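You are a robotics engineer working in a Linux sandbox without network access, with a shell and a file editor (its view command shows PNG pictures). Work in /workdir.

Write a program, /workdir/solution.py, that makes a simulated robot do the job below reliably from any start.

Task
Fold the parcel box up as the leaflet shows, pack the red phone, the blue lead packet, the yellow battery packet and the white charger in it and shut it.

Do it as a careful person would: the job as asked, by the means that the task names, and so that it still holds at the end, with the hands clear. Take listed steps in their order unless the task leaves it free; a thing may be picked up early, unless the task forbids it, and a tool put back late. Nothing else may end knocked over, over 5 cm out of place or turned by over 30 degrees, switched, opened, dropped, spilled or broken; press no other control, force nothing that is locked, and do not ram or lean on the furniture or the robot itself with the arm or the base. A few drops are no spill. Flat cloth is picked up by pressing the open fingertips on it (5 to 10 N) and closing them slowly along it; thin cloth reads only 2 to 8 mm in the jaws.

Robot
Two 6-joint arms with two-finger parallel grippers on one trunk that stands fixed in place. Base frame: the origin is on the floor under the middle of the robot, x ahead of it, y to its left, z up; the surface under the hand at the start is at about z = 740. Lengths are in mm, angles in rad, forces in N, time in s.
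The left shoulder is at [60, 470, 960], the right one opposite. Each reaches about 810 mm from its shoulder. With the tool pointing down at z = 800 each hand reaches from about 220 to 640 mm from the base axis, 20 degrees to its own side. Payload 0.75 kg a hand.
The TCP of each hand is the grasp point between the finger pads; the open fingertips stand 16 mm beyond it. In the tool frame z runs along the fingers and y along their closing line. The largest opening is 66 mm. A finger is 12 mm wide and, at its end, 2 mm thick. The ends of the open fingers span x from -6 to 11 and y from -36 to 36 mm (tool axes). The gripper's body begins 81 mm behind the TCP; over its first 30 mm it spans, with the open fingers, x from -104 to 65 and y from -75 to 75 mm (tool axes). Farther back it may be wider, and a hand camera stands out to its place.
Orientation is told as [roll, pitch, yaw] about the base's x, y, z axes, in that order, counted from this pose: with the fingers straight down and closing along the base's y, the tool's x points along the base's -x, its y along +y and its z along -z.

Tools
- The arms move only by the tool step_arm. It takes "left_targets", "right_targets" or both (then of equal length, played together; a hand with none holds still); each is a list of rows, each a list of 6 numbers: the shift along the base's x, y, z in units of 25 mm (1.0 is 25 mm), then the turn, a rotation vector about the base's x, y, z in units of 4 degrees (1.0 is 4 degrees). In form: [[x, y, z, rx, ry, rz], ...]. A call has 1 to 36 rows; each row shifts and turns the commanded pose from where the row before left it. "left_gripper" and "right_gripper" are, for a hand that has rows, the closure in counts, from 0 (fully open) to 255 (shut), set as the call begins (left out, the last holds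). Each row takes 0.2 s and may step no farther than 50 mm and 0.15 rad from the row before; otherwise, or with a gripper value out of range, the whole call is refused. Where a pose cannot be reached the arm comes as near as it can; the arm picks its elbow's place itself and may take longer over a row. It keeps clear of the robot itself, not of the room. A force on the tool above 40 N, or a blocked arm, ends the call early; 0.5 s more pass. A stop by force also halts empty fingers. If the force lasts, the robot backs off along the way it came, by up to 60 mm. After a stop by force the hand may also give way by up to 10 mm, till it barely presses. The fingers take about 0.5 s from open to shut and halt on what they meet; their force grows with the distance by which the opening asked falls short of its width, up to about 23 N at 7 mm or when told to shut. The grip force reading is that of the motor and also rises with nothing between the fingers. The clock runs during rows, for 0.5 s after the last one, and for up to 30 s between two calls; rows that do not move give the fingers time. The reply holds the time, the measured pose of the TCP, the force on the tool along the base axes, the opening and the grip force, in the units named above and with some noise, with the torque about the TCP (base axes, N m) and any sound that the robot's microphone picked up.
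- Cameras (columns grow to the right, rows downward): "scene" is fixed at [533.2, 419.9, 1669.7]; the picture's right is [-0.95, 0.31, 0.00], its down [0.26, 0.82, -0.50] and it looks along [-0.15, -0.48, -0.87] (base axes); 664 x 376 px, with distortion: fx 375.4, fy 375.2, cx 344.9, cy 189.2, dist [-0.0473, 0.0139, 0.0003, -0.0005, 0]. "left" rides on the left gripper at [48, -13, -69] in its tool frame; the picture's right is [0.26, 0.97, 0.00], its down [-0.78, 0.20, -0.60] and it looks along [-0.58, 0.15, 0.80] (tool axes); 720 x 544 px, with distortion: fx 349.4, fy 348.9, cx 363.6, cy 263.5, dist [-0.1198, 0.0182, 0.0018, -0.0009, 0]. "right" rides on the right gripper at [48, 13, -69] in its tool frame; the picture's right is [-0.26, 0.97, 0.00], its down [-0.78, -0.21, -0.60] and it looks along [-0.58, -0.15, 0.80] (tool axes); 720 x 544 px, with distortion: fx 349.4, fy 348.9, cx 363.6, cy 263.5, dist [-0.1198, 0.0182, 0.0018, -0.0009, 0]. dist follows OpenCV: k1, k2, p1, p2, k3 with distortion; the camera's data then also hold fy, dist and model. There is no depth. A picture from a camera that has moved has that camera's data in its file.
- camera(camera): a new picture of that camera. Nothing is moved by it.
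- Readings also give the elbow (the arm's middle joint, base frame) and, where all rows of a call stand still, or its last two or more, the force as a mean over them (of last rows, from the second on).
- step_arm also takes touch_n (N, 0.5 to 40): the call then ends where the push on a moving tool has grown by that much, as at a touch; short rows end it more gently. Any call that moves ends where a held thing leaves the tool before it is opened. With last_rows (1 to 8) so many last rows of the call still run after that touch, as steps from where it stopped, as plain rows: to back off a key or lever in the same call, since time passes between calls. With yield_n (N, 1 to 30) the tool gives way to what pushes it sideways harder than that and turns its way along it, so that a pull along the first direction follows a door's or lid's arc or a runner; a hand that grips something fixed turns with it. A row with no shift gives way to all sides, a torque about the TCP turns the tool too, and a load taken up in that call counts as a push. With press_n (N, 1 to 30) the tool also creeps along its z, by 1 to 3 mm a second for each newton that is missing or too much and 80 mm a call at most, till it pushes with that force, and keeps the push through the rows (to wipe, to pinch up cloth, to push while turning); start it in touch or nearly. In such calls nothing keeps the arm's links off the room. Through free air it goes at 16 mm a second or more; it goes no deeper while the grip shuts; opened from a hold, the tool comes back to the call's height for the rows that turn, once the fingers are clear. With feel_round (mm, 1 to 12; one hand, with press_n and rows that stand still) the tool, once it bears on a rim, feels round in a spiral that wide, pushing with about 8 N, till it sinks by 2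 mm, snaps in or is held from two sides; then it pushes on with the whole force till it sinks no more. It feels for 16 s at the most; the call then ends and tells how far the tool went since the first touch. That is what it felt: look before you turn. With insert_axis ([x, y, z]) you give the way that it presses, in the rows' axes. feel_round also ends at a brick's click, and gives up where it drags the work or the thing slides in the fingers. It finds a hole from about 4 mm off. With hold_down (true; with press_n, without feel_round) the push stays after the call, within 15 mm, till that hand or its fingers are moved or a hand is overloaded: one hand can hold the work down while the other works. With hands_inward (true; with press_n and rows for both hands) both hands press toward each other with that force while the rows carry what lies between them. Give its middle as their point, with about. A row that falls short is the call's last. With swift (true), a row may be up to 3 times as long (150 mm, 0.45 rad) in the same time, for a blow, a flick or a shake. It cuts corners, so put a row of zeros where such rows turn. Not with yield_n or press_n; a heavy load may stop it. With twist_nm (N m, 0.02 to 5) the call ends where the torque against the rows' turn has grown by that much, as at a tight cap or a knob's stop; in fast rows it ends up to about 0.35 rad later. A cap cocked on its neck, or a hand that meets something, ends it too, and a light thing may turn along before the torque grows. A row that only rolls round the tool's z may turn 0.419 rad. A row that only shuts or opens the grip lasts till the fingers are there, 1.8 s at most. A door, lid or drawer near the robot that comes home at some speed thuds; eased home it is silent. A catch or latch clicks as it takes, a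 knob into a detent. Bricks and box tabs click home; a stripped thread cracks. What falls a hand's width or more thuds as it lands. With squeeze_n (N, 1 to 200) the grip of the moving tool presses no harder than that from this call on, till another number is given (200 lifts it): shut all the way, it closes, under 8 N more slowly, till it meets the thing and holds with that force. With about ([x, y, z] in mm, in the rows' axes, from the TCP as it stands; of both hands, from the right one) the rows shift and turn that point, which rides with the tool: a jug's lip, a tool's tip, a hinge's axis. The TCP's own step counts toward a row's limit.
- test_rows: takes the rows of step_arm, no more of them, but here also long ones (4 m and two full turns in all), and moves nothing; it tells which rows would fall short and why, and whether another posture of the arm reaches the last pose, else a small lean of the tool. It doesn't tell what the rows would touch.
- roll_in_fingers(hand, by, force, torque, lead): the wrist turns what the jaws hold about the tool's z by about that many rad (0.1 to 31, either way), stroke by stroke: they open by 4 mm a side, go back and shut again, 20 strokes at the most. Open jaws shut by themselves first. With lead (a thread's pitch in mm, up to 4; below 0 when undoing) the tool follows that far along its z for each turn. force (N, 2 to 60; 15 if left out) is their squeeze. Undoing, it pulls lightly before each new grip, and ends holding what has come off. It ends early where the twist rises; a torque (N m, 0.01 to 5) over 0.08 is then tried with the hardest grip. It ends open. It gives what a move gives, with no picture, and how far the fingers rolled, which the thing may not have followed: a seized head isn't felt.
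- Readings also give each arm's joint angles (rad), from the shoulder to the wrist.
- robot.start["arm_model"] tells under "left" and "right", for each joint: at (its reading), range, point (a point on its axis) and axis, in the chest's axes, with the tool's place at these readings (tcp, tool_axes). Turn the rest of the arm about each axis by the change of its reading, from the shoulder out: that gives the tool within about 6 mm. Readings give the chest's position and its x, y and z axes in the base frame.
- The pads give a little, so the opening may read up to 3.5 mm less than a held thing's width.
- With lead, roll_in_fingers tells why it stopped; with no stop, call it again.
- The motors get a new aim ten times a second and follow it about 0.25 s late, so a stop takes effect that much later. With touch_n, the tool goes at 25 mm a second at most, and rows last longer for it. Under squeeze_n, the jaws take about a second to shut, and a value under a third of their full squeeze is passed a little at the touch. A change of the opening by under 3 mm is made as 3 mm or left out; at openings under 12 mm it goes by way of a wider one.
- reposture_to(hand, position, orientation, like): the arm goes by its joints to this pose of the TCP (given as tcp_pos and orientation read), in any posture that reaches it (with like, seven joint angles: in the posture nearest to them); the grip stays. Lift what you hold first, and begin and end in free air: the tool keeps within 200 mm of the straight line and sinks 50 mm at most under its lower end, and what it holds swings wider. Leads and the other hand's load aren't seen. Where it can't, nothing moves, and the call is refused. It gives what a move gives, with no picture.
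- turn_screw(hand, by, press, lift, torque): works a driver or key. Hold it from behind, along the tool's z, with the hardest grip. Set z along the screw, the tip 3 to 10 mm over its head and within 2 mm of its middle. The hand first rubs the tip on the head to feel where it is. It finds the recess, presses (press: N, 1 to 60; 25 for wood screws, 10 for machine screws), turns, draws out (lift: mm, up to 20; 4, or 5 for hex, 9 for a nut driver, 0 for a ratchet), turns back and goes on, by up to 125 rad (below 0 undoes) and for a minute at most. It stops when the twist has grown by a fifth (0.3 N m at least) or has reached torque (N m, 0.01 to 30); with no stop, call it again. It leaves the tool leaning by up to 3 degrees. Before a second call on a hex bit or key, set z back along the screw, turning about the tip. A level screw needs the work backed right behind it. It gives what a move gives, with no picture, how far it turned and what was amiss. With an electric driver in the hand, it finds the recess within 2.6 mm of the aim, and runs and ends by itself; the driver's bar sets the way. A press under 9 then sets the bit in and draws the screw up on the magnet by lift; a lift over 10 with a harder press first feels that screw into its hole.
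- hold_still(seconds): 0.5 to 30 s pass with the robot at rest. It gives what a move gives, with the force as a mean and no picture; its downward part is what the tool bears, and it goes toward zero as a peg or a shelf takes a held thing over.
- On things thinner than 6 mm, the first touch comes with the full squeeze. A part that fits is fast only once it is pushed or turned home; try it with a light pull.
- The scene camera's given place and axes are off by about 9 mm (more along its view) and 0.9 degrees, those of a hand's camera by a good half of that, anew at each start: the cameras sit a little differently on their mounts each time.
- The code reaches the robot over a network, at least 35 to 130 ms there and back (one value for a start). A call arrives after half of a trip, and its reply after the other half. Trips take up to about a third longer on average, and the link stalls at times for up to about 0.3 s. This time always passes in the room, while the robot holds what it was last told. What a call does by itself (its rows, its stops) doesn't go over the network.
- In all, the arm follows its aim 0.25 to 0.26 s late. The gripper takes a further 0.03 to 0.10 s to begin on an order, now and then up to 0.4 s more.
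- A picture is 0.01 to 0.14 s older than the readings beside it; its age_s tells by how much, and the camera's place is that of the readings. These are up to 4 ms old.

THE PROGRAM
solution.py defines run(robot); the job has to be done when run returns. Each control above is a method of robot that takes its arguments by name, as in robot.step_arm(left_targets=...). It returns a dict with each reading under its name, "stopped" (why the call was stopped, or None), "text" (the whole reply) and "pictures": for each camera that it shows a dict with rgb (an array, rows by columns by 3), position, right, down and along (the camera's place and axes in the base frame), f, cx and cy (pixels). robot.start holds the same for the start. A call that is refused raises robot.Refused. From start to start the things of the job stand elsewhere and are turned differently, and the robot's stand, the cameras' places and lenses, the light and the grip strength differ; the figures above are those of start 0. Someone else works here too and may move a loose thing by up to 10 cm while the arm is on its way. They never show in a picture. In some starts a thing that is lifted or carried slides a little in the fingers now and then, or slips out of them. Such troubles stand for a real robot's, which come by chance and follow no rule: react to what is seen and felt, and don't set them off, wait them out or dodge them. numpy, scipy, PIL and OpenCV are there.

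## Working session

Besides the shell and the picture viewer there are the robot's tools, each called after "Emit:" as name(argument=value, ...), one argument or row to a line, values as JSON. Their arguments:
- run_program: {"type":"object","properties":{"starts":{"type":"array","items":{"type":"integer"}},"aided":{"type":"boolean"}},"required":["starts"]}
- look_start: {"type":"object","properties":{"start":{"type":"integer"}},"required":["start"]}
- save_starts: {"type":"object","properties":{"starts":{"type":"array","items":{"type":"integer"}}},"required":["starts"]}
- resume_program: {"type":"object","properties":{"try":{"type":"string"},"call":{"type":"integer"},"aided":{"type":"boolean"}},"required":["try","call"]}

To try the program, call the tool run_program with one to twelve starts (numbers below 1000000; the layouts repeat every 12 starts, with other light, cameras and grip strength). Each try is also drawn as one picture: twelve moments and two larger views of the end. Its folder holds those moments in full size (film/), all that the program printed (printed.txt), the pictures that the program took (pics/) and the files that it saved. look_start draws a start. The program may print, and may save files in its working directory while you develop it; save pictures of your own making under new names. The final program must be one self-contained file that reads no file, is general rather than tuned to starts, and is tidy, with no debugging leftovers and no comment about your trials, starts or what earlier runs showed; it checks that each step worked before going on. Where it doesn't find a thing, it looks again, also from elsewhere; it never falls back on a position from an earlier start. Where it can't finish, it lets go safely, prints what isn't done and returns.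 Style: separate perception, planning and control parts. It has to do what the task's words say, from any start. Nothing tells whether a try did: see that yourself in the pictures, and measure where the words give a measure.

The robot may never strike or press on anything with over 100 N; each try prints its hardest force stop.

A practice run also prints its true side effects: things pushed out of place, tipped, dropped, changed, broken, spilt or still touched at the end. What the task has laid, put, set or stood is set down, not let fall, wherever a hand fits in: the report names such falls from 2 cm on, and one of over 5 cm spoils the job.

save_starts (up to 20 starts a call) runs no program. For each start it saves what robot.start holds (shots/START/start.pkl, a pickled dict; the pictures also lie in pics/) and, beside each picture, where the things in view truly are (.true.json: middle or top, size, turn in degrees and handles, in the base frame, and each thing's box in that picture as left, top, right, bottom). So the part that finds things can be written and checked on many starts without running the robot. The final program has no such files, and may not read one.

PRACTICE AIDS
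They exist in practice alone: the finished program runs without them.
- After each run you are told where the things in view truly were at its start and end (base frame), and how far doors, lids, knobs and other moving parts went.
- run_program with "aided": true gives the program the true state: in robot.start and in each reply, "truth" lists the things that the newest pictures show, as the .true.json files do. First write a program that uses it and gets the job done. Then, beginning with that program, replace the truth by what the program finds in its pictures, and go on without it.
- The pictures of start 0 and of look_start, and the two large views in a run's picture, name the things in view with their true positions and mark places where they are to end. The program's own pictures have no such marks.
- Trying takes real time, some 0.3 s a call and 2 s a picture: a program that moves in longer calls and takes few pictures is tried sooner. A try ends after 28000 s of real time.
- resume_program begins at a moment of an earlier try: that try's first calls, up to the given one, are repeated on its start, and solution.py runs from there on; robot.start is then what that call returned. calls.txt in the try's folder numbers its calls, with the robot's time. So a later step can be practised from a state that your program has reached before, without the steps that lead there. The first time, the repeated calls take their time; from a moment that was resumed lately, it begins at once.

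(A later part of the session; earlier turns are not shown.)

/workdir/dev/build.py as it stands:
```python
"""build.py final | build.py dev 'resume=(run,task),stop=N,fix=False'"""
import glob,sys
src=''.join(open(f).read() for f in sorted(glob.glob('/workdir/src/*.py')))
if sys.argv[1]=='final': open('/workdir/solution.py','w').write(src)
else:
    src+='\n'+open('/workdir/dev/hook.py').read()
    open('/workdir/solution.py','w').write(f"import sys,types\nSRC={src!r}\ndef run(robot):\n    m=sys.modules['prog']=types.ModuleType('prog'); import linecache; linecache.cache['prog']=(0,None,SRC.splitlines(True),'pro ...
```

```bash
cd /workdir && python dev/build.py dev 'fix=True,most=4,calls=400,resume=("053_start7",11)' && for s in 4 8; do echo "--- $s"; grep -n -E "TROUBLE|!|==|drag|hold |BAD" runs/054_start$s/log.txt | cut -c1-190; done
```

```text
--- 4
1:== 0 find the box and the things #0 t0
6:== 1 fold up the right side #14 t77
13:#23 hold [('left', 'inner wall', 60, -170, 225, 0, 0), ('right', 'lid', 0, 170, 270, 0, 0)] [418. -32. 153.]
17:#27 drag [('left', 'inner wall', 60, -170, 225, 0, 0), ('right', 'lid', 0, 170, 270, 0, 0)] [418. -31. 153.] [ 416. -130.  185.] got [ 421. -119.  179.]
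21:#31 hold [('left', 'base', -18, -68.0, 90.0, 33, 0)] [ 420. -119.  179.]
22:#33 look r BAD d[ 6. -2.  0.] 
30:#43 look r BAD d[ 6. -3. -1.] rs=16(14?)
32:#47 look r BAD d[ 5. -2. -1.] rs=16
44:== 2 fold up the left side #60 t248
49:#66 hold [('left', 'base', 18, -68.0, 90.0, 33, 0)] [ 421. -119.  180.]
74:== 3 turn in the right back ear #92 t340
79:#97 hold [('left', 'front wall', 0, -108, 90, 30, 0)] [ 417. -119.  178.]
80:#100 look r BAD d[ 5. -0.  0.] rs=89 rbe=-22(-25) rfe=-22 ls=91 lfe=-34
81:#102 look r BAD d[ 5. -0.  0.] rs=89 rbe=-22(-25) rfe=-22 ls=91 lbe=-34 lfe=-34
82:#104 look r BAD d[ 5. -0.  0.] rs=89 rbe=-22(-25) rfe=-22 ls=91 lbe=-34 lfe=-34
91:#116 look r BAD d[ 6. -3. -0.] rs=89 rbe=90(89?) rfe=-22 ls=91 lfe=-34
92:#118 look r BAD d[ 6. -3. -0.] rs=89 rbe=90(89?) rfe=-22 ls=91 lfe=-34
94:== 4 turn in the left back ear #120 t461
95:#120 hold [('left', 'front wall', 0, -108, 90, 30, 0)] [ 418. -122.  178.]
104:#131 look r BAD d[ 7. -3.  0.] rs=89 rbe=90 rfe=-22 ls=91 lbe=87(89?) lfe=-34
105:#133 look r BAD d[ 7. -3.  0.] rs=89 rbe=90 rfe=-22 ls=91 lbe=87(89?) lfe=-34
107:== 5 turn in the right front ear #135 t532
112:#140 hold [('right', 'back wall', 0, 108, -90, 30, 0)] [ 417. -121.  178.]
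113:#142 look l BAD d[ 6. -2. -0.] rs=89 rbe=90 rfe=-22 ls=91 lbe=87
114:#144 look l BAD d[ 6. -2. -0.] rs=89 rbe=90 ls=91 lbe=87
115:#146 look l BAD d[ 6. -2. -0.] rs=89 rbe=90 rfe=-22 ls=91 lbe=87
116:#146 TROUBLE the box can't be made out
119:#149 look l BAD d[ 6. -5. -0.] rs=89 rbe=90 rfe=-22(-22?) lbe=87
121:#153 look l BAD d[ 5. -3. -0.] rs=89 rbe=90 rfe=-22(-22?) ls=91 lbe=87
124:#159 look l BAD d[ 5. -2. -0.] rs=89 rbe=90 rfe=-22(-22?) ls=91 lbe=87
159:== end #161 t597
--- 8
1:== 0 find the box and the things #0 t0
6:== 1 fold up the right side #14 t66
42:#58 TROUBLE the fingers missed the white charger
48:#65 TROUBLE the white charger has been moved
67:#89 hold [('left', 'inner wall', 60, -170, 225, 0, 0), ('right', 'lid', 0, 170, 270, 0, 0)] [ 384. -167.  166.]
68:#90 ! stopped in row 6 (right hand): the force on the tool passed its limit at 40 N (the reading []
69:#90 TROUBLE stopped in row 6 (right hand): the force on the tool passed its limit at 40 N (the readings are from after the stop)
72:#93 look l BAD d[ 43. 247.  13.] 
73:#95 look l BAD d[ 43. 247.  13.] 
83:#109 hold [('left', 'inner wall', 60, -170, 225, 0, 0), ('right', 'lid', 0, 170, 270, 0, 0)] [ 389. -123.  167.]
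84:#110 ! stopped in row 8 (right hand): the force on the tool passed its limit at 40 N (the reading []
85:#110 TROUBLE stopped in row 8 (right hand): the force on the tool passed its limit at 40 N (the readings are from after the stop)
88:#113 look l BAD d[ 41. 186.  11.] 
103:== end #118 t387
```

Emit:
resume_program(
  try="053_start7",
  call=286,
  aided=true,
)

```text
start 7: the program ran to its end; ended at 935 s after 139 calls; force stops 1, the hardest at 40 N; side effects: none; picture: runs/055_start7/film.png
truly, at the start (base frame, mm): parcel box middle [374.0, -13.0, 741.0], turned -173.0 degrees; red phone middle [289.0, 369.0, 748.0], turned -99.0 degrees; parcel box inside top [375.0, -14.0, 743.0], turned -173.0 degrees; blue lead packet middle [414.0, 263.0, 750.0], turned 144.0 degrees; yellow battery packet middle [570.0, 366.0, 748.0], turned 21.0 degrees; white charger middle [302.0, 276.0, 752.0], turned 53.0 degrees; parcel box right side middle [246.0, -28.0, 741.0], turned to 0.0 degrees (shut 90.0, open 0.0); parcel box right front ear middle [233.0, 79.0, 741.0], turned to -0.0 degrees (shut 90.0, open 0.0); parcel box front wall middle [361.0, 96.0, 741.0], turned to -0.0 degrees (shut 90.0, open 0.0); parcel box wall top middle [358.0, 127.0, 741.0], turned to -0.0 degrees (shut 90.0, open 0.0); parcel box right back ear middle [259.0, -135.0, 741.0], turned to 0.0 degrees (shut 90.0, open 0.0); parcel box inner wall middle [354.0, 157.0, 741.0], turned to -0.0 degrees (shut 90.0, open 0.0); parcel box back wall middle [387.0, -121.0, 741.0], turned to -0.0 degrees (shut 90.0, open 0.0); parcel box left side middle [503.0, 3.0, 741.0], turned to 0.0 degrees (shut 90.0, open 0.0); parcel box left front ear middle [490.0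, 110.0, 741.0], turned to -0.0 degrees (shut 90.0, open 0.0); parcel box right lid wing middle [283.0, -242.0, 741.0], turned to 0.0 degrees (shut 90.0, open 0.0)
truly, at the end (base frame, mm): parcel box middle [401.0, 74.0, 741.0], turned 177.0 degrees; red phone middle [345.0, 70.0, 751.0], turned 1.0 degrees; parcel box inside top [400.0, 72.0, 743.0], turned 177.0 degrees; blue lead packet middle [398.0, 87.0, 753.0], turned 174.0 degrees; yellow battery packet middle [450.0, 37.0, 751.0], turned 178.0 degrees; white charger middle [455.0, 101.0, 755.0], turned 177.0 degrees; parcel box lid flap middle [382.0, -236.0, 767.0], turned to 16.4 degrees (shut 90.0, open 0.0); parcel box wall top middle [405.0, 152.0, 797.0], turned to 85.4 degrees (shut 90.0, open 0.0); parcel box right front ear middle [333.0, 156.0, 769.0], turned to 89.6 degrees (shut 90.0, open 0.0)
truly, parts that move: parcel box right side turns from 90 (shut) to 0 (open) degrees: 0 at the start, 0 to 150.1 on the way, 89.3 at the end; parcel box right front ear turns from 90 (shut) to 0 (open) degrees: -0 at the start, -41.7 to 156 on the way, 89.6 at the end; parcel box front wall turns from 90 (shut) to 0 (open) degrees: -0 at the start, -0.3 to 90.6 on the way, 89.5 at the end; parcel box wall top turns from 90 (shut) to 0 (open) degrees: -0 at the start, -0 to 86 on the way, 85.4 at the end; parcel box right back ear turns from 90 (shut) to 0 (open) degrees: 0 at the start, -41.6 to 156.5 on the way, 90 at the end; parcel box inner wall turns from 90 (shut) to 0 (open) degrees: -0 at the start, -5.8 to 154.6 on the way, 93.8 at the end; parcel box back wall turns from 90 (shut) to 0 (open) degrees: -0 at the start, -1.1 to 90.4 on the way, 0 at the end; parcel box left side turns from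 90 (shut) to 0 (open) degrees: 0 at the start, 0 to 157.6 on the way, 89 at the end
Trying again: no hand can drag the box.
Trying again: no hand can drag the box.
Trying again: no hand can drag the box.
Trying again: no hand can drag the box.
FAILED in 13 Trouble('could not fold in the left wing')
```

```bash
cd /workdir && cut -c1-200 runs/055_start7/log.txt | head -150 | sed 's/rs=89 //; s/rbe=90 //; s/rfe=90 //; s/ls=89 //'
```

```text
== 11 pack the things #286 t0
#287   l [  1. -38.  79.] e[1. 0. 0.] F[-7.  6. -5.] ff[0. 0. 0.] w66 g0
#289 find_on_table ('red phone', True, array([288., 376.,  82.]), None, ([289.0, 369.0, 748.0], -99.0, 0))
#290   l [ 149. -378.   36.] e[ 1. -1. -0.] F[-1. -0.  4.] ff[0. 0. 0.] w66 g0
#291   l [ 149. -379.    5.] e[ 1. -1. -1.] F[-0. -0.  4.] ff[0. 0. 0.] w66 g0
#292   l [ 150. -379.    5.] e[ 1. -1. -1.] F[ 2. -2.  5.] ff[0. 0. 0.] w48 g29
#293   l [ 148. -379.   80.] e[-0. -1. -2.] F[-1. -1. -7.] ff[0. 0. 0.] w48 g30
#296 look l ok d[4. 9. 1.] fw=90 wt=86 iw=93(96) bw=41(39) rs=90 rfe=90(92) ls=91 lbe=88 lfe=90
#297   l [50.  1. 35.] e[ 1. -0. -1.] F[-1. -1.  2.] ff[0. 0. 0.] w48 g30
#298   l [49.  2.  8.] e[ 0.  1. -1.] F[  7. -10.   8.] ff[ 0.  0. -3.] w48 g29
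#299   l [49.  3.  8.] e[ 0.  1. -1.] F[-3.  3. -4.] ff[0. 0. 0.] w53 g0
#300   l [ 49.   3. 119.] e[-0.  1.  0.] F[-1.  1. -4.] ff[0. 0. 0.] w53 g0
#301 look l BAD d[5. 8. 0.] fw=90 wt=86 iw=94 bw=41(39) lid=16(19) rfe=90(92) lbe=88 lfe=90
#301 find_in_box ('red phone', True, None, array([50.,  6., -1.]), ([380.0, -16.0, 751.0], -2.0, 0))
#303 find_on_table ('blue lead packet', True, array([414., 272., 144.]), None, ([414.0, 263.0, 750.0], 144.0, 0))
#304   l [  24. -279.   38.] e[ 1. -1.  1.] F[-2.  1.  3.] ff[0. 0. 0.] w60 g0
#305   l [  23. -279.    7.] e[ 0. -1. -0.] F[-0. -1.  3.] ff[0. 0. 0.] w60 g0
#306   l [  23. -279.    7.] e[ 0. -1. -1.] F[-2. -0.  6.] ff[0. 0. 0.] w40 g29
#307   l [  23. -279.   81.] e[-0. -1. -1.] F[ 0.  1. -6.] ff[0. 0. 0.] w40 g29
#309 look l ok d[4. 8. 0.] fw=90 wt=86 iw=94 bw=41(39) rfe=90(92) ls=91 lbe=88 lfe=90
#310   l [ -3. -17.  38.] e[ 0.  0. -0.] F[-1.  1.  2.] ff[0. 0. 0.] w40 g29
#311   l [ -2. -17.  10.] e[ 1.  0. -0.] F[ 1. -0.  7.] ff[ 0.  0. -3.] w40 g29
#312   l [ -4. -16.  10.] e[-1.  1.  0.] F[ 1. -1. -3.] ff[0. 0. 0.] w46 g0
#313   l [ -4. -18. 121.] e[-1. -1.  1.] F[-1.  0. -4.] ff[0. 0. 0.] w46 g0
#314 look l ok d[4. 7. 0.] fw=90 wt=86(83) iw=94 bw=41(38) rfe=90(92) ls=91 lbe=88 lfe=90
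#314 find_in_box ('blue lead packet', True, None, array([ -2., -12.,   1.]), ([433.0, 0.0, 753.0], 179.0, 0))
#317 look r ok d[3. 7. 0.] wt=86(83) bw=41 lid=16(20) flap=17 ls=91 lbe=88 lfe=90
#318   r [-60. 104.  29.] e[ 0. -0. -0.] F[-2. -2.  3.] ff[0. 0. 0.] w66 g0
#319   r [-60. 119.   4.] e[0. 1. 0.] F[2. 0. 3.] ff[0. 0. 0.] w66 g0
#320   r [-60. 120.   2.] e[-0.  1. -0.] F[ 9.  7. 18.] ff[  0.   0. -16.] w66 g0
#320 hold [('right', 'back wall', -60, 115, 90, 0, 0)] [432.  -5. 179.]
#322   r [-61. 119.  93.] e[-1.  1.  0.] F[ 2.  1. -4.] ff[0. 0. 0.] w66 g0
#323 look r BAD d[-5. 13.  0.] wt=86(83) bw=1(13?) lid=12(20) flap=16 ls=91 lbe=88(91) lfe=90
   FIXED lid
#325 look r ok d[3. 8. 1.] fw=90 wt=86(81) iw=94 rfe=90(92) lbe=88 lfe=90
#325 drag [('right', 'back wall', -60, 115, 90, 0, 0)] [433.  -5. 179.] [392.  35. 179.] got [400.  30. 180.]
#327 find_on_table ('yellow battery packet', True, array([570., 376.,  22.]), None, ([570.0, 366.0, 748.0], 21.0, 0))
#328   l [-169. -344.   35.] e[ 0. -1.  0.] F[0. 0. 3.] ff[0. 0. 0.] w62 g0
#329   l [-170. -344.    4.] e[-0. -1. -1.] F[-1.  0.  2.] ff[0. 0. 0.] w62 g0
#330   l [-170. -345.    4.] e[-0. -1. -1.] F[ 2. -1.  6.] ff[0. 0. 0.] w43 g29
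#331   l [-169. -344.   79.] e[ 0.  0. -2.] F[-0. -1. -4.] ff[0. 0. 0.] w43 g28
#334 look l ok d[3. 7. 1.] fw=90 wt=86(82) iw=94 rfe=90(92) ls=91 lbe=88 lfe=90
#335   l [-51.  30.  36.] e[ 1.  1. -0.] F[-2.  2.  3.] ff[0. 0. 0.] w43 g29
#336   l [-54.  30.  12.] e[-2.  1.  4.] F[ 3. -3. 10.] ff[ 0.  0. -3.] w43 g30
#337   l [-53.  30.  10.] e[-1.  1.  2.] F[-3.  3. -3.] ff[0. 0. 0.] w48 g0
#338   l [-52.  29. 118.] e[-0.  0.  0.] F[-0.  1. -5.] ff[0. 0. 0.] w48 g0
#339 look l ok d[3. 8. 0.] fw=90 wt=86(82) iw=94 rfe=90(92) lbe=88 lfe=90
#339 find_in_box ('yellow battery packet', True, None, array([ -49.,   34., -179.]), ([450.0, -14.0, 751.0], 180.0, 0))
#341 find_on_table ('white charger', True, array([302., 283.,  54.]), None, ([302.0, 276.0, 752.0], 53.0, 0))
#342   l [ 102. -251.   40.] e[ 1. -0.  0.] F[-1. -0.  3.] ff[0. 0. 0.] w58 g0
#343   l [ 103. -251.    9.] e[ 1. -0. -1.] F[-0. -0.  4.] ff[0. 0. 0.] w58 g0
#344   l [ 102. -251.    8.] e[ 1. -0. -1.] F[ 2. -1.  4.] ff[0. 0. 0.] w39 g29
#345   l [ 101. -250.   85.] e[-0.  0. -0.] F[-1.  0. -6.] ff[0. 0. 0.] w39 g29
#347 look l ok d[4. 8. 1.] fw=90 wt=86(82) iw=94 rfe=90(92) lbe=88 lfe=90
#348   l [-52. -35.  40.] e[ 0. -0. -0.] F[-2.  1.  3.] ff[0. 0. 0.] w39 g29
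#349   l [-52. -35.  12.] e[-0.  1. -0.] F[ 3. -3.  6.] ff[ 0.  0. -3.] w39 g29
#350   l [-52. -34.  11.] e[ 0.  1. -1.] F[-1.  0. -5.] ff[0. 0. 0.] w44 g0
#351   l [-53. -35. 123.] e[-1. -0.  1.] F[-1.  1. -4.] ff[0. 0. 0.] w44 g0
#352 look l BAD d[4. 8. 1.] fw=90 wt=86(82) iw=94 rfe=90(92) lbe=88 lfe=90
#352 find_in_box ('white charger', True, None, array([-51., -31.,   0.]), ([454.0, 52.0, 755.0], 179.0, 0))
== 12 fold in the right wing #352 t153
#355 look r ok d[4. 8. 0.] wt=86(82) lid=12 flap=16 rbe=90(93) rfe=90(92) lbe=88
#356   r [ 59. 119.  12.] e[-1.  1.  1.] F[-2. -2.  2.] ff[0. 0. 0.] w66 g0
#357   r [ 59. 119.   3.] e[-1.  1.  0.] F[ 1.  2. 19.] ff[  0.   0. -16.] w66 g1
#357 hold [('right', 'back wall', 60, 115, 90, 0, 0)] [404.  30. 179.]
#359   r [ 60. 119.  93.] e[-0.  1.  0.] F[ 2.  3. -5.] ff[0. 0. 0.] w66 g0
#360 look r ok d[3. 8. 0.] wt=86(82) lid=13 flap=16 rbe=90(93) rfe=90(92) lbe=88
#360 drag [('right', 'back wall', 60, 115, 90, 0, 0)] [404.  30. 180.] [416.  80. 180.] got [415.  73. 179.]
#362 look r ok d[4. 8. 0.] wt=86(82) lid=13 flap=16 rbe=90(93) rfe=90(92) lbe=88
#363   r [ 60. 119.  11.] e[-0.  1.  0.] F[-2. -5.  2.] ff[0. 0. 0.] w66 g0
#364   r [ 59. 120.   3.] e[-1.  2.  0.] F[-1. -1. 25.] ff[  0.   0. -16.] w66 g0
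#364 hold [('right', 'back wall', 60, 115, 90, 0, 0)] [416.  73. 179.]
#366   r [ 60. 119.  93.] e[-0.  1. -0.] F[ 2.  3. -4.] ff[0. 0. 0.] w66 g0
#367 look r ok d[3. 8. 0.] wt=86(82) lid=13 flap=16 rbe=90(93) rfe=90(92) lbe=88
#367 drag [('right', 'back wall', 60, 115, 90, 0, 0)] [415.  73. 179.] [416.  80. 179.] got [417.  80. 179.]
#370 look l ok d[3. 7. 0.] iw=94 lid=13 flap=16 rbe=90(93) lbe=88
#371   l [ -7. 167.  21.] e[ 1. -1. -0.] F[ 6. -8.  4.] ff[0. 0. 0.] w66 g0
#372   l [-10. 171.  11.] e[-2.  1.  3.] F[  8. -10.   6.] ff[0. 0. 0.] w66 g0
#373   l [ -9. 171.   8.] e[-1.  0.  1.] F[-0.  2. 20.] ff[  0.   0. -19.] w66 g0
#373 hold [('left', 'lid', -8, 164, 90, 33, 0)] [417.  79. 179.]
#375 look r ok d[3. 9. 1.] fw=90 iw=94 flap=16 rfe=90(92) lbe=88 lfe=90
#376   r [121. 253.   9.] e[ 1. -0. -0.] F[-1. -1.  3.] ff[0. 0. 0.] w66 g0
#377   r [121. 254.   2.] e[1. 0. 0.] F[-1. -3. 23.] ff[  0.   0. -20.] w66 g0
#378   r [116. 254.   2.] e[-0.  0.  0.] F[11.  8. 25.] ff[ -4.   0. -22.] w56 g17
#379   r [116. 254.  15.] e[ 7.  1. -2.] F[17.  9. 28.] ff[ -4.   0. -22.] w44 g13
#380   r [121. 254.   8.] e[ 6.  1. -1.] F[-1. -5. -1.] ff[ 0.  0. -4.] w44 g4
#381   r [120. 253.  46.] e[ 1.  0. -1.] F[ 1.  2. -5.] ff[0. 0. 0.] w66 g0
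#382 look r ok d[3. 9. 1.] fw=90 iw=94 flap=16(13) rw=16(12) rfe=90(92) lbe=88 lfe=90
#384 look r ok d[3. 9. 1.] fw=90 iw=94 flap=16(13) rw=16(12) rfe=90(92) lbe=88 lfe=90
#385   r [121. 254.  13.] e[ 0.  1. -0.] F[-2. -2.  3.] ff[0. 0. 0.] w66 g0
#386   r [ 32. 253.  11.] e[2. 0. 1.] F[8. 6. 6.] ff[0. 0. 0.] w66 g0
#387   r [ 31. 253.   9.] e[ 1. -0. -1.] F[7. 6. 6.] ff[-1. -0. -2.] w66 g1
#388   r [ 30. 253.   9.] e[ 0. -1. -1.] F[7. 6. 5.] ff[-1. -0. -2.] w66 g0
#389   r [ 30. 252.  10.] e[-0. -1. -0.] F[5. 5. 5.] ff[-1. -0. -2.] w66 g0
#390   r [ 29. 252.  10.] e[-1. -1. -0.] F[5. 4. 4.] ff[-1. -0. -2.] w66 g1
#391   r [ 29. 252.  10.] e[-1. -1. -0.] F[-1. -1. -0.] ff[0. 0. 0.] w66 g1
#392   r [ 80. 253.  95.] e[-0. -0. -0.] F[-5. -6. -3.] ff[0. 0. 0.] w66 g0
#393 look r ok d[4. 8. 1.] fw=90 iw=94 flap=16(12) rw=101 rfe=90(92) lbe=88 lfe=90
== 13 fold in the left wing #393 t272
#394   l [ -8. 124.  82.] e[-0.  0. -0.] F[-9. 10. -4.] ff[0. 0. 0.] w66 g0
#397 look r ok d[4. 8. 1.] fw=90 iw=94 lid=4 flap=16(13) rw=101 rbe=90(93) rfe=90(92) lbe=88
#398   r [ 60. 117.  11.] e[-0. -1.  0.] F[-2. -2.  3.] ff[0. 0. 0.] w66 g0
#399   r [ 60. 118.   3.] e[0. 0. 0.] F[ 1.  4. 22.] ff[  0.   0. -16.] w65 g0
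#399 hold [('right', 'back wall', 60, 115, 90, 0, 0)] [417.  81. 179.]
#401   r [ 62. 118.  92.] e[ 2. -0. -0.] F[ 2.  1. -4.] ff[0. 0. 0.] w66 g0
#402 look r ok d[5. 7. 1.] iw=94 lid=6 flap=16 rw=101 rbe=90(94) rfe=90(92) lbe=88
#402 drag [('right', 'back wall', 60, 115, 90, 0, 0)] [417.  81. 179.] [428.  65. 179.] got [424.  70. 181.]
#404 look r ok d[5. 7. 1.] iw=94 lid=6 flap=16 rw=101 rbe=90(94) rfe=90(92) lbe=88
#405   r [ 60. 118.  11.] e[-0. -0.  0.] F[-2. -2.  2.] ff[0. 0. 0.] w66 g0
#406   r [ 60. 119.   3.] e[0. 0. 0.] F[ 2.  2. 21.] ff[  0.   0. -16.] w65 g0
#406 hold [('right', 'back wall', 60, 115, 90, 0, 0)] [424.  70. 181.]
#408   r [ 59. 119.  93.] e[-1.  1.  1.] F[ 2.  2. -5.] ff[0. 0. 0.] w66 g0
#409 look r ok d[3. 7. 1.] fw=90 iw=94 lid=6 flap=16 rw=101 rbe=90(93) rfe=90(92) lbe=88(90)
#409 drag [('right', 'back wall', 60, 115, 90, 0, 0)] [424.  70. 181.] [416.  95. 181.] got [422.  89. 179.]
#412 look l ok d[3. 7. 1.] wt=85(82) iw=94 lid=6 rw=101 rbe=90(93) rfe=90(92) lbe=88(90)
#413   l [ 61. 111.  12.] e[ 1. -0.  1.] F[-1.  2.  2.] ff[0. 0. 0.] w66 g0
#414   l [ 60. 112.   3.] e[ 0.  0. -0.] F[-4.  6. 22.] ff[  0.   0. -16.] w66 g0
#414 hold [('left', 'back wall', 60, 115, 270, 0, 0)] [422.  89. 179.]
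#416   l [ 59. 111.  92.] e[-1. -1. -0.] F[-0.  0. -4.] ff[0. 0. 0.] w66 g0
#417 look l ok d[2. 8. 0.] wt=85(83) iw=94 lid=6 rw=101 rfe=90(92) lbe=88
#417 drag [('left', 'back wall', 60, 115, 270, 0, 0)] [422.  89. 179.] [392.  80. 179.] got [403.  82. 177.]
#417 TROUBLE no hand can drag the box
#418 look l ok d[2. 8. 0.] wt=85 iw=94 lid=6 rw=101 rfe=90(92) lbe=88
#419 look l ok d[2. 8. 0.] wt=85 iw=94 lid=6 rw=101 rfe=90(92) lbe=88
#421 look l ok d[2. 8. 0.] fw=90 iw=94 lid=6 rw=101 lbe=88 lfe=90
#421 TROUBLE no hand can drag the box
#422 look l ok d[2. 8. 0.] fw=90 iw=94 lid=6 rw=101 lbe=88 lfe=90
#422 TROUBLE no hand can drag the box
#423 look l ok d[2. 8. 0.] fw=90 iw=94 lid=6 rw=101 lbe=88 lfe=90
#423 TROUBLE no hand can drag the box
#424 look l ok d[2. 8. 0.] fw=90 iw=94 lid=6 rw=101 lbe=88 lfe=90
FAILED Traceback (most recent call last):
  File "prog", line 2588, in dev_run
    f()
    ~^^
  File "prog", line 2501, in <lambda>
    yield step.name, lambda k=k: self.fold(CLOSING[k:])
                                 ~~~~~~~~~^^^^^^^^^^^^^
  File "prog", line 2463, in fold
    raise Trouble(f"could not {step.name}")
prog.Trouble: could not fold in the left wing

== end #424 t355
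```

View /workdir/runs/055_start7/film.png

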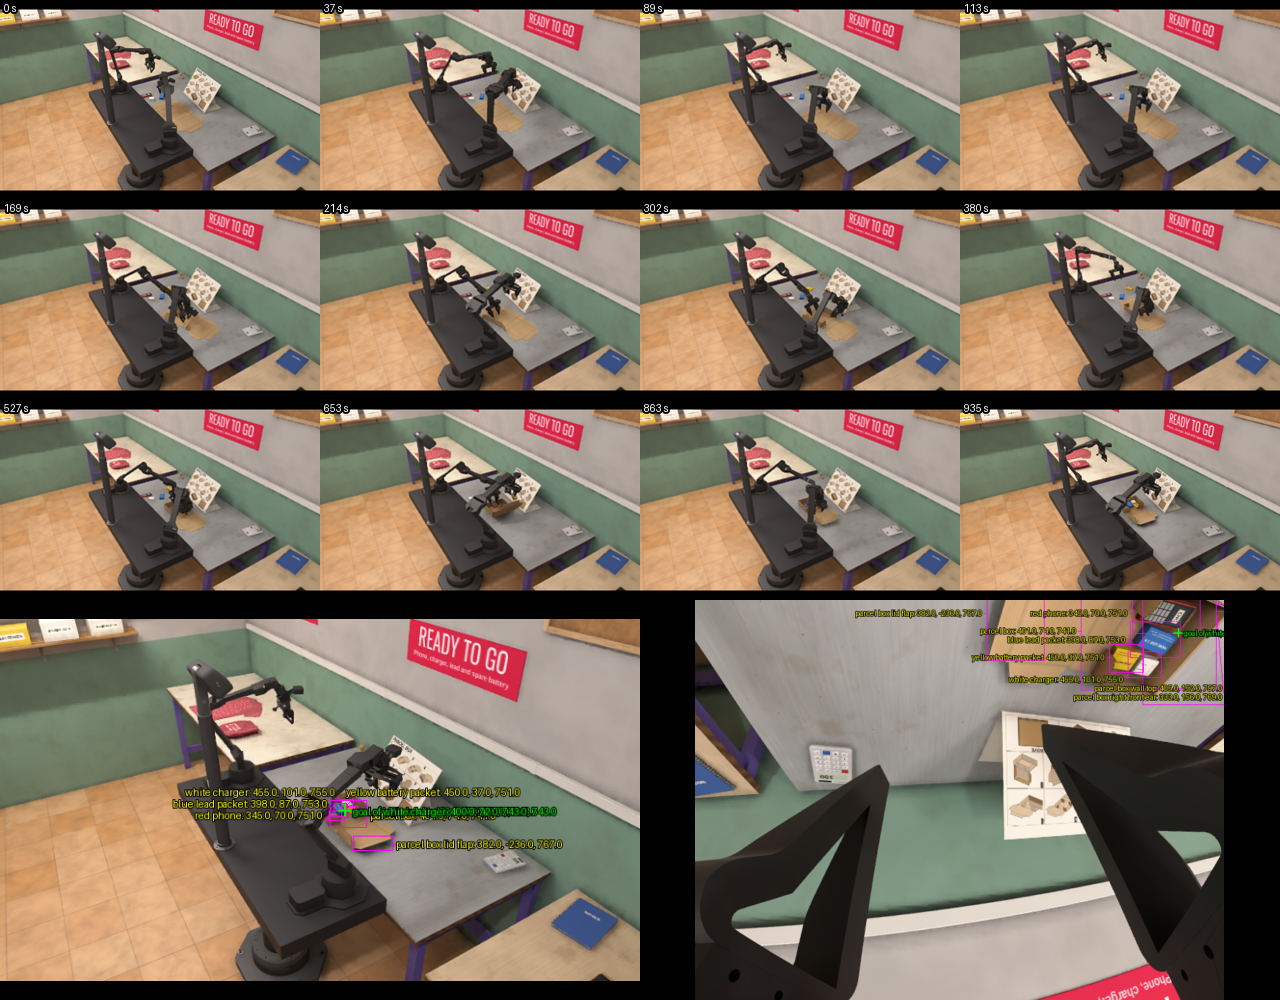

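```bash
cd /workdir && cat src/c_plans.py
```

```text
# ======================================================================================
# Planning: where the box has to lie for a fold, which hands do it, and how they get there
# ======================================================================================

WORLD = Pose(np.zeros(3), np.eye(3))
FOREARM = block((-25, -25, 0), (25, 25, 300), 25)
PLACES = np.array(list(itertools.product(range(260, 561, 12), range(-280, 221, 15))), float)
EASE, CONTENT = 22.0, 8.0
DRAG_POINTS = (("base", 0, 0), ("base", 60, 0), ("base", -60, 0), ("lid", 0, 170), ("lid", 60, 250), ("lid", -60, 250),
               *((name, x, y) for name, y in (("inner wall", -170), ("front wall", -110), ("back wall", 115)) for x in (-60, 60)),
               *((side_name(sx), sx * 130, 0) for sx in (1, -1)))

# A stage of a hand's work; a joined one has to be reached from the one before without the wrist swinging round.
Posture = namedtuple("Posture", "side aim width joined", defaults=(False,))
# Passes are (side, aim, points of the other hand) where the hands work close together.
Rehearsal = namedtuple("Rehearsal", "script postures passes shapes gap angles")


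def gap(first, second):
    """About the least distance between two lists of (solid, pose) bodies; below zero where they overlap."""
    least = np.inf
    for bodies, others in ((first, second), (second, first)):
        points = np.concatenate([place(pose, solid.probes) for solid, pose in bodies])
        least = min(least, *(solid.distance((points - pose.p) @ pose.R).min() for solid, pose in others))
    return least


def corners_of(bodies):
    return np.concatenate([place(pose, solid.corners) for solid, pose in bodies])


def box_shape(angles, frame=WORLD):
    return [(PANELS[name].solid, pose) for name, pose in panel_poses(angles, frame).items()]


def thinned(points, spacing):
    return points[np.unique((points / spacing).round(), axis=0, return_index=True)[1]]


def panel_grid(solid):
    low, high = solid.corners.min(0), solid.corners.max(0)
    axes = [np.linspace(low[k], high[k], int((high[k] - low[k]) / 34) + 2) for k in (0, 1)]
    points = np.array(list(itertools.product(*axes, [SKIN])))
    return np.concatenate([points[solid.distance(points) < 0.1], solid.corners[solid.corners[:, 2] > 0]])


PANEL_GRIDS = {name: panel_grid(part.solid) for name, part in PANELS.items()}
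HAND_POINTS = thinned(np.concatenate([solid.probes for solid in HAND_BODY]), 28)


def box_points(angles):
    return np.concatenate([place(pose, PANEL_GRIDS[name]) for name, pose in panel_poses(angles).items()])


def unfolded(script, angles):
    """A script's actions with each hold spelt out."""
    for action in script:
        if isinstance(action, Hold):
            yield from landing(angles, action)
        else:
            yield action


def rehearse(script, angles):
    """Runs through a script in the mind: the hands' postures, the box's shapes, and how near the hands come."""
    angles, postures, passes, now, least = dict(angles), [], [], {}, np.inf
    widths, joined, shapes = dict.fromkeys(SIDES, OPEN), dict.fromkeys(SIDES, False), [box_points(angles)]
    for action in unfolded(script(angles), angles):
        if isinstance(action, Expect):
            angles.update({name: span[1] for name, span in (action.clicked or action.ranges).items()})
            shapes.append(box_points(angles))
        elif isinstance(action, Leave):
            now.pop(action.side, None)
        elif not isinstance(action, (Look, Take)):
            side = action.side
            joined[side] &= not isinstance(action, Approach)
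            if getattr(action, "grip", None) is not None and not getattr(action, "squeeze", None):
                widths[side] = action.grip
            for aim in action.aims if isinstance(action, Move) else [action.aim]:
                now[side] = aim, hand_bodies(aim, widths[side])
                if not any(other == side and np.abs(aim.p - old.p).max() < 12 and np.abs(aim.R - old.R).max() < 0.15
                           and (old.force[2] < -5) == (aim.force[2] < -5) for other, old, *_ in postures):
                    postures.append(Posture(side, aim, widths[side], joined[side]))
                    joined[side] = True
                    apart = gap(*(bodies for _, bodies in now.values())) if len(now) == 2 else np.inf
                    least = min(least, apart)
                    if apart < 80:
                        passes += [(one, now[one][0], place(now[OTHER[one]][0], HAND_POINTS)) for one in SIDES]
    return Rehearsal(script, postures, passes, thinned(np.concatenate(shapes), 15), least, angles)


def joint_ease(q):
    """How far, as a length at the hand, the joints are from their limits and from a stretched arm."""
    stretch = 606 * (1 - np.cos((q[..., 2] - 0.196) / 2)) - 7
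    limits = 150 * (np.minimum(q - JOINT_LOW - [0, 0, 0, 0, 0.1, 0], JOINT_HIGH - q).min(-1) - 0.04)
    return np.nan_to_num(np.minimum(stretch, limits), nan=-99)


class Planner:
    """Judges work at many spots at once. Ease is the least room left anywhere, in mm: work needs more than zero."""

    def __init__(self, belief):
        self.belief, self.table = belief, belief.table

    def frames(self, spots):
        return on_table(spots, self.belief.x[HEIGHT])

    def room(self, points, margin=4):
        """The least distance of each set of points from the robot's deck and from what stands round the table."""
        deck = np.maximum(points[..., 0] - DECK.corners[:, 0].max(), np.abs(points[..., 2] - 801) - 32)
        return np.minimum(deck - 4, self.table.clearance(points) - margin).min(-1)

    def thing_map(self, without=None):
        """For each cell of the table, as bits, the things that lie on it or close by."""
        bits = np.zeros(self.table.SHAPE, np.uint8)
        for name, body in zip(self.belief.things, self.belief.thing_bodies()):
            if name != without:
                bits[grow(self.table.under([body]), 2)] |= 1 << list(THINGS).index(name)
        return bits

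    def things_met(self, bits, points):
        low = points[..., 2] < self.belief.x[HEIGHT] + 36
        return np.bitwise_or.reduce(self.table.at(bits, points) * low, -1)

    def judge_hand(self, side, aim, width, frames, bits):
        tips = compose(frames, aim)
        q = joints_for(side, tips, self.belief.calibration(side))
        ease = joint_ease(q)
        met, fit = np.zeros(len(ease), np.uint8), ease > -20
        points = place(Pose(frames.p[fit], frames.R[fit]), corners_of(hand_bodies(aim, width)))
        ease[fit], met[fit] = np.minimum(ease[fit], self.room(points)), self.things_met(bits, points)
        if aim.force[2] < -5:
            ease = np.minimum(ease, self.table.at(self.table.inset, tips.p) - 15)
        return ease, met, q

    def judge_box(self, shape, frames, bits):
        points = place(frames, shape)
        support = self.table.at(self.table.inset, place(frames, PANELS["base"].solid.corners)).min(-1) + 45
        return np.minimum(self.room(points, 12), support), self.things_met(bits, points)

    def judge(self, postures, shape, spots, bits):
        """The ease at each spot, and the things in the way there."""
        ease, met = np.full(len(spots), EASE), np.zeros(len(spots), np.uint8)
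        last = {side: np.zeros((len(spots), 6)) for side in SIDES}
        for side, aim, width, joined in postures:
            live = ease > -20
            part, more, q = self.judge_hand(side, aim, width, self.frames(spots[live]), bits)
            part[joined & (np.abs(q - last[side][live]).max(1) > np.pi)] = -99
            ease[live], met[live], last[side][live] = np.minimum(ease[live], part), met[live] | more, q
        if shape is not None:
            live = ease > -20
            part, more = self.judge_box(shape, self.frames(spots[live]), bits)
            ease[live], met[live] = np.minimum(ease[live], part), met[live] | more
        return ease, met

    def forearm_gap(self, side, aim, points, frames):
        """How far an arm's forearm passes from the points at each spot."""
        tips = compose(frames, aim)
        q = joints_for(side, tips, self.belief.calibration(side))
        wrist = tips.p - LINKS[4:, 2].sum() * tips.R[..., 2]
        arm = (SHOULDER[side] + about(2, HANDED[side] * q[:, 0]) @ about(1, q[:, 1]) @ LINKS[1] - wrist)[:, None]
        offsets = place(frames, points) - wrist[:, None]
        share = np.clip((offsets * arm).sum(-1, keepdims=True) / (arm ** 2).sum(-1, keepdims=True), 0, 1)
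        return np.nan_to_num(np.linalg.norm(offsets - share * arm, axis=-1).min(-1) - 36, nan=-99)

    def judge_option(self, option, spots, bits):
        ease, met = self.judge(option.postures, option.shapes, spots, bits)
        ease = np.minimum(ease, option.gap + 4)
        for passing in option.passes:
            live = ease > -8
            ease[live] = np.minimum(ease[live], self.forearm_gap(*passing, self.frames(spots[live])))
        return ease, met

    def judge_options(self, rehearsals, spots, bits):
        """For each spot the best of a step's options: its number, its ease and the things in its way."""
        ease, met = map(np.array, zip(*(self.judge_option(option, spots, bits) for option in rehearsals)))
        best = (ease - 6.0 * np.bitwise_count(met)).argmax(0)
        return best, ease[best, np.arange(len(spots))], met[best, np.arange(len(spots))]

    def rehearse_step(self, step, angles):
        rehearsals = sorted((rehearse(script, angles) for script in step.options), key=lambda option: -min(option.gap, 25))
        return [option for option in rehearsals if option.gap > min(6, rehearsals[0].gap - 3)]

    def best_spot(self, steps, rehearsals, yaws, bits):
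        """The merit, the ease and the things in the way of the spot that suits the most steps, and that spot."""
        spots, here = np.array([(*xy, angle) for angle in yaws for xy in PLACES]), self.belief.spot
        least, blocked = np.full(len(spots), EASE), np.zeros(len(spots), np.uint8)
        for count, step in enumerate(steps):
            if count:
                rehearsals = self.rehearse_step(step, rehearsals[0].angles)
            _, ease, more = self.judge_options(rehearsals, spots, bits)
            ease = np.minimum(ease, least)
            if count and ease.max() < min(CONTENT + 4, least.max() - 1):
                break
            keep = ease > min(CONTENT, ease.max() - 1)
            spots, least, blocked = spots[keep], ease[keep], (blocked | more)[keep]
        merit = least - 3.0 * np.bitwise_count(blocked) - 0.015 * np.hypot(*(spots - here)[:, :2].T)
        best = (merit - 0.1 * np.abs(spots[:, 2] - 180)).argmax()
        return merit[best], least[best], blocked[best], spots[best]

    def work_spot(self, steps, may_turn):
        """Where the box is to lie for the first step, and for as many after it as can be.

        Returns that spot or, where the box can stay, the script to use; and the things that are in the way.
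        The box is kept with its lid toward the robot's right, and is turned no more than it has to be."""
        here, bits = self.belief.spot, self.thing_map()
        rehearsals = self.rehearse_step(steps[0], self.belief.angles())
        (option,), (present,), (met,) = self.judge_options(rehearsals, here[None], bits)
        stay = None, rehearsals[option].script, met
        square = abs(wrap(here[2] - 180)) < 9 or self.belief.packed or not may_turn
        if present >= CONTENT and square and not met:
            return stay
        results = []
        for yaws in [[here[2] % 360]] * bool(square) + [(175, 180, 185), range(140, 221, 10)] * may_turn:
            results.append(self.best_spot(steps, rehearsals, yaws, bits))
            if results[-1][1] > (2 if self.belief.packed else 5):
                break
        merit, least, blocked, spot = max(results, key=lambda result: result[1])
        if present > 0 and (square or least < 5) and min(present, CONTENT + 4) - 3.0 * np.bitwise_count(met) > merit - 3:
            return stay
        if least < 0:
            raise Trouble(f"there is no place on the table at which the hands can {steps[0].name}")
        return spot, None, blocked

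    def drag_holds(self, side, point, width, ways, bits):
        """The holds at a point that can drag the box: for each, along each way, its ease so far and the things met."""
        angles, frames = self.belief.angles(), self.frames(ways.reshape(-1, 3))
        holds = [Hold(side, *point, azimuth, lean, spin, width, 16) for azimuth in range(0, 360, 45)
                 for lean, spin in ((0, 0), (15, 0), (15, 180), (30, 0), (30, 180))]
        lifted = {name: angles[name] for name in flattened(holds[0])}
        pressed = {**angles, **dict.fromkeys(lifted, 0.0)}
        if place(panel_poses(pressed)[point[0]], [(*point[1:], 0)])[0, 2] > 2 or sum(lifted.values()) > 85:
            return
        standing = [body for body in box_shape(pressed) if corners_of([body])[:, 2].max() > 12]
        standing += [(THING_SOLIDS[name], on_table(spot, CARD)) for name, spot in self.belief.packed.items()]
        room, touched = self.judge_box(box_points(pressed), frames, bits)
        room, touched = room - min(room[0] - 4, 0), touched & ~touched[0]
        for hold in holds:
            aim = hold_aim(hold, {}, 0, hold.force)
            ease, met, q = self.judge_hand(side, aim, width, frames, bits)
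            ease[np.abs(q[:, 5] - q[0, 5]) > np.pi] = -99
            if ease[0] > 1 and not (standing and min(gap(hand_bodies(raised(aim, rise), width), standing) for rise in (0, 40)) < 6):
                first = self.judge_hand(side, raised(hold_aim(hold, lifted, 8), 55), width, self.frames(ways[0, :1]), bits)[0]
                yield (hold, np.minimum.accumulate(np.minimum(np.minimum(ease, first), room).reshape(ways.shape[:2]), 1),
                       (met | touched).reshape(ways.shape[:2]))

    def drag(self, goal):
        """How to drag the box toward the goal: the holds, the spots on the way, and the things in it.

        One hand can only shift the box; it takes two, well apart, to turn it."""
        start, bits, angles = self.belief.spot, self.thing_map(), self.belief.angles()
        change = np.r_[(goal - start)[:2], wrap(goal[2] - start[2])]
        share = np.linspace(0, 1, int(np.abs(change * [1, 1, 4]).max() / 12) + 3)[:, None]
        ways = start + change * (share + np.array([0, 1, -1])[:, None, None] * share * (1 - share) * [1, 1, -1])
        turning = abs(change[2]) > 1

        def rate(team):
            holds, ease, met = zip(*team)
            ease, met = np.min(ease, 0), np.bitwise_or.reduce(met)
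            cost = sum(hold.lean / 15 + sum(angles[name] for name in flattened(hold)) / 5 for hold in holds)
            if len(holds) == 2:
                cost += max(260 - np.hypot(holds[0].x - holds[1].x, holds[0].y - holds[1].y), 0) ** 2 / 1000
            else:
                cost += np.hypot(holds[0].x, holds[0].y) / (25 if self.belief.packed else 100)
            results = [(-np.inf,)]
            for k, count in enumerate((ease > 1).sum(1)):
                blocked = np.bitwise_or.reduce(met[k, :count])
                merit = 60 * count / len(share) + min(ease[k, count - 1], 15) - 8.0 * np.bitwise_count(blocked)
                if count > 2:
                    results.append((merit - bool(k) - cost, holds, ways[k, :count], blocked))
            return max(results, key=lambda result: result[0])

        def apart(holds, spot):
            aims = [carried(self.frames(spot), hold_aim(hold, {})) for hold in holds]
            return gap(*(self.arm_bodies(hold.side, joints_for(hold.side, aim), OPEN) for hold, aim in zip(holds, aims))) > 35

        left, right = ([one for point in DRAG_POINTS for one in sorted(
            self.drag_holds(side, point, 12 if turning else OPEN, ways, bits), key=lambda one: rate([one])[0])[-2:]] for side in SIDES)
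        teams = itertools.product(left, right) if turning else zip(left + right)
        for merit, *plan in sorted(map(rate, teams), key=lambda result: -result[0]):
            if merit > -np.inf and (not turning or all(apart(plan[0], spot) for spot in plan[1][[0, -1]])):
                return plan
        if turning and np.hypot(*change[:2]) > 25:
            return self.drag(np.r_[goal[:2], start[2]])
        raise Trouble("no hand can drag the box")

    def grasps(self, name):
        """The ways to take a thing where it lies, the best first."""
        spots, bits, found = np.array([self.belief.things[name]]), self.thing_map(), []
        others = [body for other, body in zip(self.belief.things, self.belief.thing_bodies()) if other != name]
        for grasp in itertools.starmap(Grasp, itertools.product(SIDES, (90, -90), (0, 8, 15, 22, 30), (0, 180))):
            aims = [grasp_aim(name, grasp, rise) for rise in (0, CARRY)]
            ease = self.judge([Posture(grasp.side, aim, OPEN) for aim in aims], None, spots, bits)[0][0]
            if ease > 0:
                hand = hand_bodies(carried(self.frames(spots[0]), aims[0]), grasp_opening(name))
                ease = min(ease, gap(hand, others + self.belief.box_bodies()) + 6)
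            if ease > 0:
                found.append((min(ease, 12) - grasp.lean / 30, grasp))
        return [grasp for _, grasp in sorted(found, reverse=True)]

    def pull(self, name):
        """How to slide a thing under the fingertips to where it can be taken: a grasp on its top, and its way."""
        here, bits = self.belief.things[name], self.thing_map(name)
        taken = (bits > 0) | self.table.under(self.belief.box_bodies())
        room = np.minimum(ndimage.distance_transform_edt(~taken) * self.table.CELL, self.table.inset + 10)
        moves = np.array([(*along(length, heading), spin) for length in (35, 60, 90, 130)
                          for heading in range(0, 360, 15) for spin in (0, 30, -30)])
        ways = here + moves[:, None] * np.linspace(0, 1, 11)[:, None]
        free = self.table.at(room, place(self.frames(ways), THING_SOLIDS[name].probes)).min(-1)[:, 1:].min(-1)
        takes = [self.judge([Posture(grasp.side, grasp_aim(name, grasp, rise), OPEN) for rise in (0, CARRY)], None, ways[:, -1], bits)[0]
                 for grasp in itertools.starmap(Grasp, itertools.product(SIDES, (90, -90), (0, 15), (0,)))]
        worth, best = np.minimum(3 * free - 3, np.max(takes, 0)), (0,)
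        for grasp in itertools.starmap(Grasp, itertools.product(SIDES, range(0, 360, 20), (15, 25, 35), (0, 180))):
            postures = [Posture(grasp.side, pull_aim(name, grasp, rise), PULL_OPENING) for rise in (0, CARRY)]
            if self.judge(postures, None, here[None], bits)[0][0] > 0:
                ease = self.judge(postures, None, ways.reshape(-1, 3), bits)[0].reshape(ways.shape[:2]).min(1)
                merit = np.minimum(worth, ease + 8) * (ease > 0) - np.abs(moves) @ (0.02, 0.02, 0.08) - grasp.lean / 30
                if merit.max() > best[0]:
                    best = merit.max(), grasp, ways[merit.argmax()]
        return best[1:]

    def stow_step(self, name):
        """The step that packs a thing: each way to take it, with each way round that leaves the hand room in the box."""
        takes, options, box = {}, [], box_shape(self.belief.angles())[1:]
        for grasp in self.grasps(name):
            takes.setdefault(grasp._replace(azimuth=0), grasp)
        for take, azimuth in itertools.product(takes.values(), (90, -90)):
            aims = [carried(berth_frame(name), grasp_aim(name, take._replace(azimuth=azimuth), rise)) for rise in (0, 40, CARRY)]
            if min(gap(hand_bodies(aim, THINGS[name].size[0] + 4), box) for aim in aims) > -3:
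                options += variants(stow, [name], [take], [azimuth])
        return Step(f"pack the {name}", {}, options)

    def free_spot(self, name, grasps, box_spots):
        """One of the grasps, and a place for the thing that is clear of the others and of the box at all its spots."""
        bits = self.thing_map(name)
        taken = bits > 0
        for spot in box_spots:
            taken |= self.table.under(box_shape(self.belief.angles(), self.frames(spot)))
            taken |= self.table.under(box_shape({name: self.belief.angle(name) * (name not in ("back wall", "lid"))
                                                 for name in HINGES}, self.frames(spot)))
        room = np.minimum(ndimage.distance_transform_edt(~taken) * self.table.CELL - 25, self.table.inset - 10)
        here = self.belief.things[name]
        spots = np.array(list(itertools.product(range(240, 700, 20), range(-500, 501, 20), range(0, 360, 30))), float)
        spots = spots[self.table.at(room, spots) > THINGS[name].size[0] / 2]
        free = self.table.at(room, place(self.frames(spots), THING_SOLIDS[name].probes)).min(-1)
        cost = 0.02 * np.hypot(*(spots - here)[:, :2].T) + 0.01 * np.abs(wrap(spots[:, 2] - here[2]))
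        best = (-np.inf,)
        for grasp in grasps[:6] if len(spots) else []:
            postures = [Posture(grasp.side, grasp_aim(name, grasp, rise), OPEN) for rise in (0, 110)]
            ease = np.minimum(self.judge(postures, None, spots, bits)[0], free)
            merit = np.where(ease > 0, ease - cost, -np.inf)
            if merit.max() > best[0] + 2:
                best = merit.max(), grasp, spots[merit.argmax()]
        if len(best) == 1:
            raise Trouble(f"there is no free place for the {name}")
        return best[1:]

    def arm_bodies(self, side, q, width):
        tip, places, _ = arm_chain(side, q, self.belief.calibration(side))
        z = (places[4] - places[2]) / np.linalg.norm(places[4] - places[2])
        x = np.cross(UP, z) / np.linalg.norm(np.cross(UP, z))
        return hand_bodies(tip, width) + [(FOREARM, Pose(places[2], np.c_[x, np.cross(z, x), z]))]

    def clearances(self, side, q, width, other, load=None):
        """How clear an arm is of the other one, of the box and the things, of the table and of the room."""
        bodies = self.arm_bodies(side, q, width)
        if load:
            bodies.append((load[0], compose(bodies[-2][1], load[1])))
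        points = np.concatenate([place(pose, solid.probes) for solid, pose in bodies])
        return np.array([gap(bodies, other), gap(bodies, self.belief.box_bodies() + self.belief.thing_bodies()),
                         points[:, 2].min() - self.belief.x[HEIGHT], self.room(points)])

    def route(self, side, start, goal, width, other, load=None):
        """Joint postures that lead from start to goal through free air; load is a held (solid, pose in the tip frame)."""
        calibration = self.belief.calibration(side)

        def aside(q, height, pulls=(0, 0.08, 0.16)):
            tip = tip_pose(side, q, calibration)
            home = np.r_[(SHOULDER[side] - tip.p)[:2], 0]
            moved = [joints_for(side, Pose(tip.p + height * UP + pull * home, tip.R), calibration) for pull in pulls]
            return next(([q] for q in moved if joint_ease(q) > -5), [])

        def clear(q):
            return self.clearances(side, q, width, other, load)

        ends = np.minimum(clear(start), clear(goal))
        wanted, needed = np.minimum(ends - 2, (28, 18, 25, 10)), np.minimum(ends - (3, 10, 10, 10), (12, 4, 8, -2))
        near = [(50,), (120,), (190,), (25, (0.25, 0.15))]
        ways = [[], *([*aside(start, *a), *aside(goal, *a)] for a in near),
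                *([*aside(start, *a), PARK, *aside(goal, *b)] for a, b in itertools.product([*near, (20,)], repeat=2))]
        best = 0, None
        for way in ways:
            postures, least = [], np.full(4, np.inf)
            for a, b in itertools.pairwise([start, *way, goal]):
                tips = tip_pose(side, a), tip_pose(side, b)
                count = int(max(np.abs(b - a).max() / 0.1, np.linalg.norm(tips[1].p - tips[0].p) / 26,
                                np.linalg.norm(turn_vector(tips[1].R @ tips[0].R.T)) / 0.095)) + 1
                postures += [a + (b - a) * (k + 1) / count for k in range(count)]
            for q in postures[:-1]:
                least = np.minimum(least, clear(q))
                if (least - needed).min() < best[0] and (least < wanted).any():
                    break
            if (least >= wanted).all():
                return postures
            best = max(best, ((least - needed).min(), postures), key=lambda result: result[0])
        if best[1] is None:
            raise Trouble(f"the {side} hand finds no free way")
        return best[1]

    def viewpoints(self, side, target, width, other):
        """Postures from which a hand's camera sees the target between its fingers."""
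        for azimuth, lean, height in itertools.product(range(0, 360, 45), (0, 20), (170, 240)):
            R = tool(azimuth, lean)
            q = joints_for(side, Pose(target - R @ (-25 - 0.25 * height, 0, height), R), self.belief.calibration(side))
            if joint_ease(q) > 3 and self.clearances(side, q, width, other).min() > 25:
                yield q


# A posture, the same for both arms, that is high and close to the arm's own shoulder.
PARK = np.array([0.3, -0.55, 1.85, 0.0, 1.45, 0.0])
```

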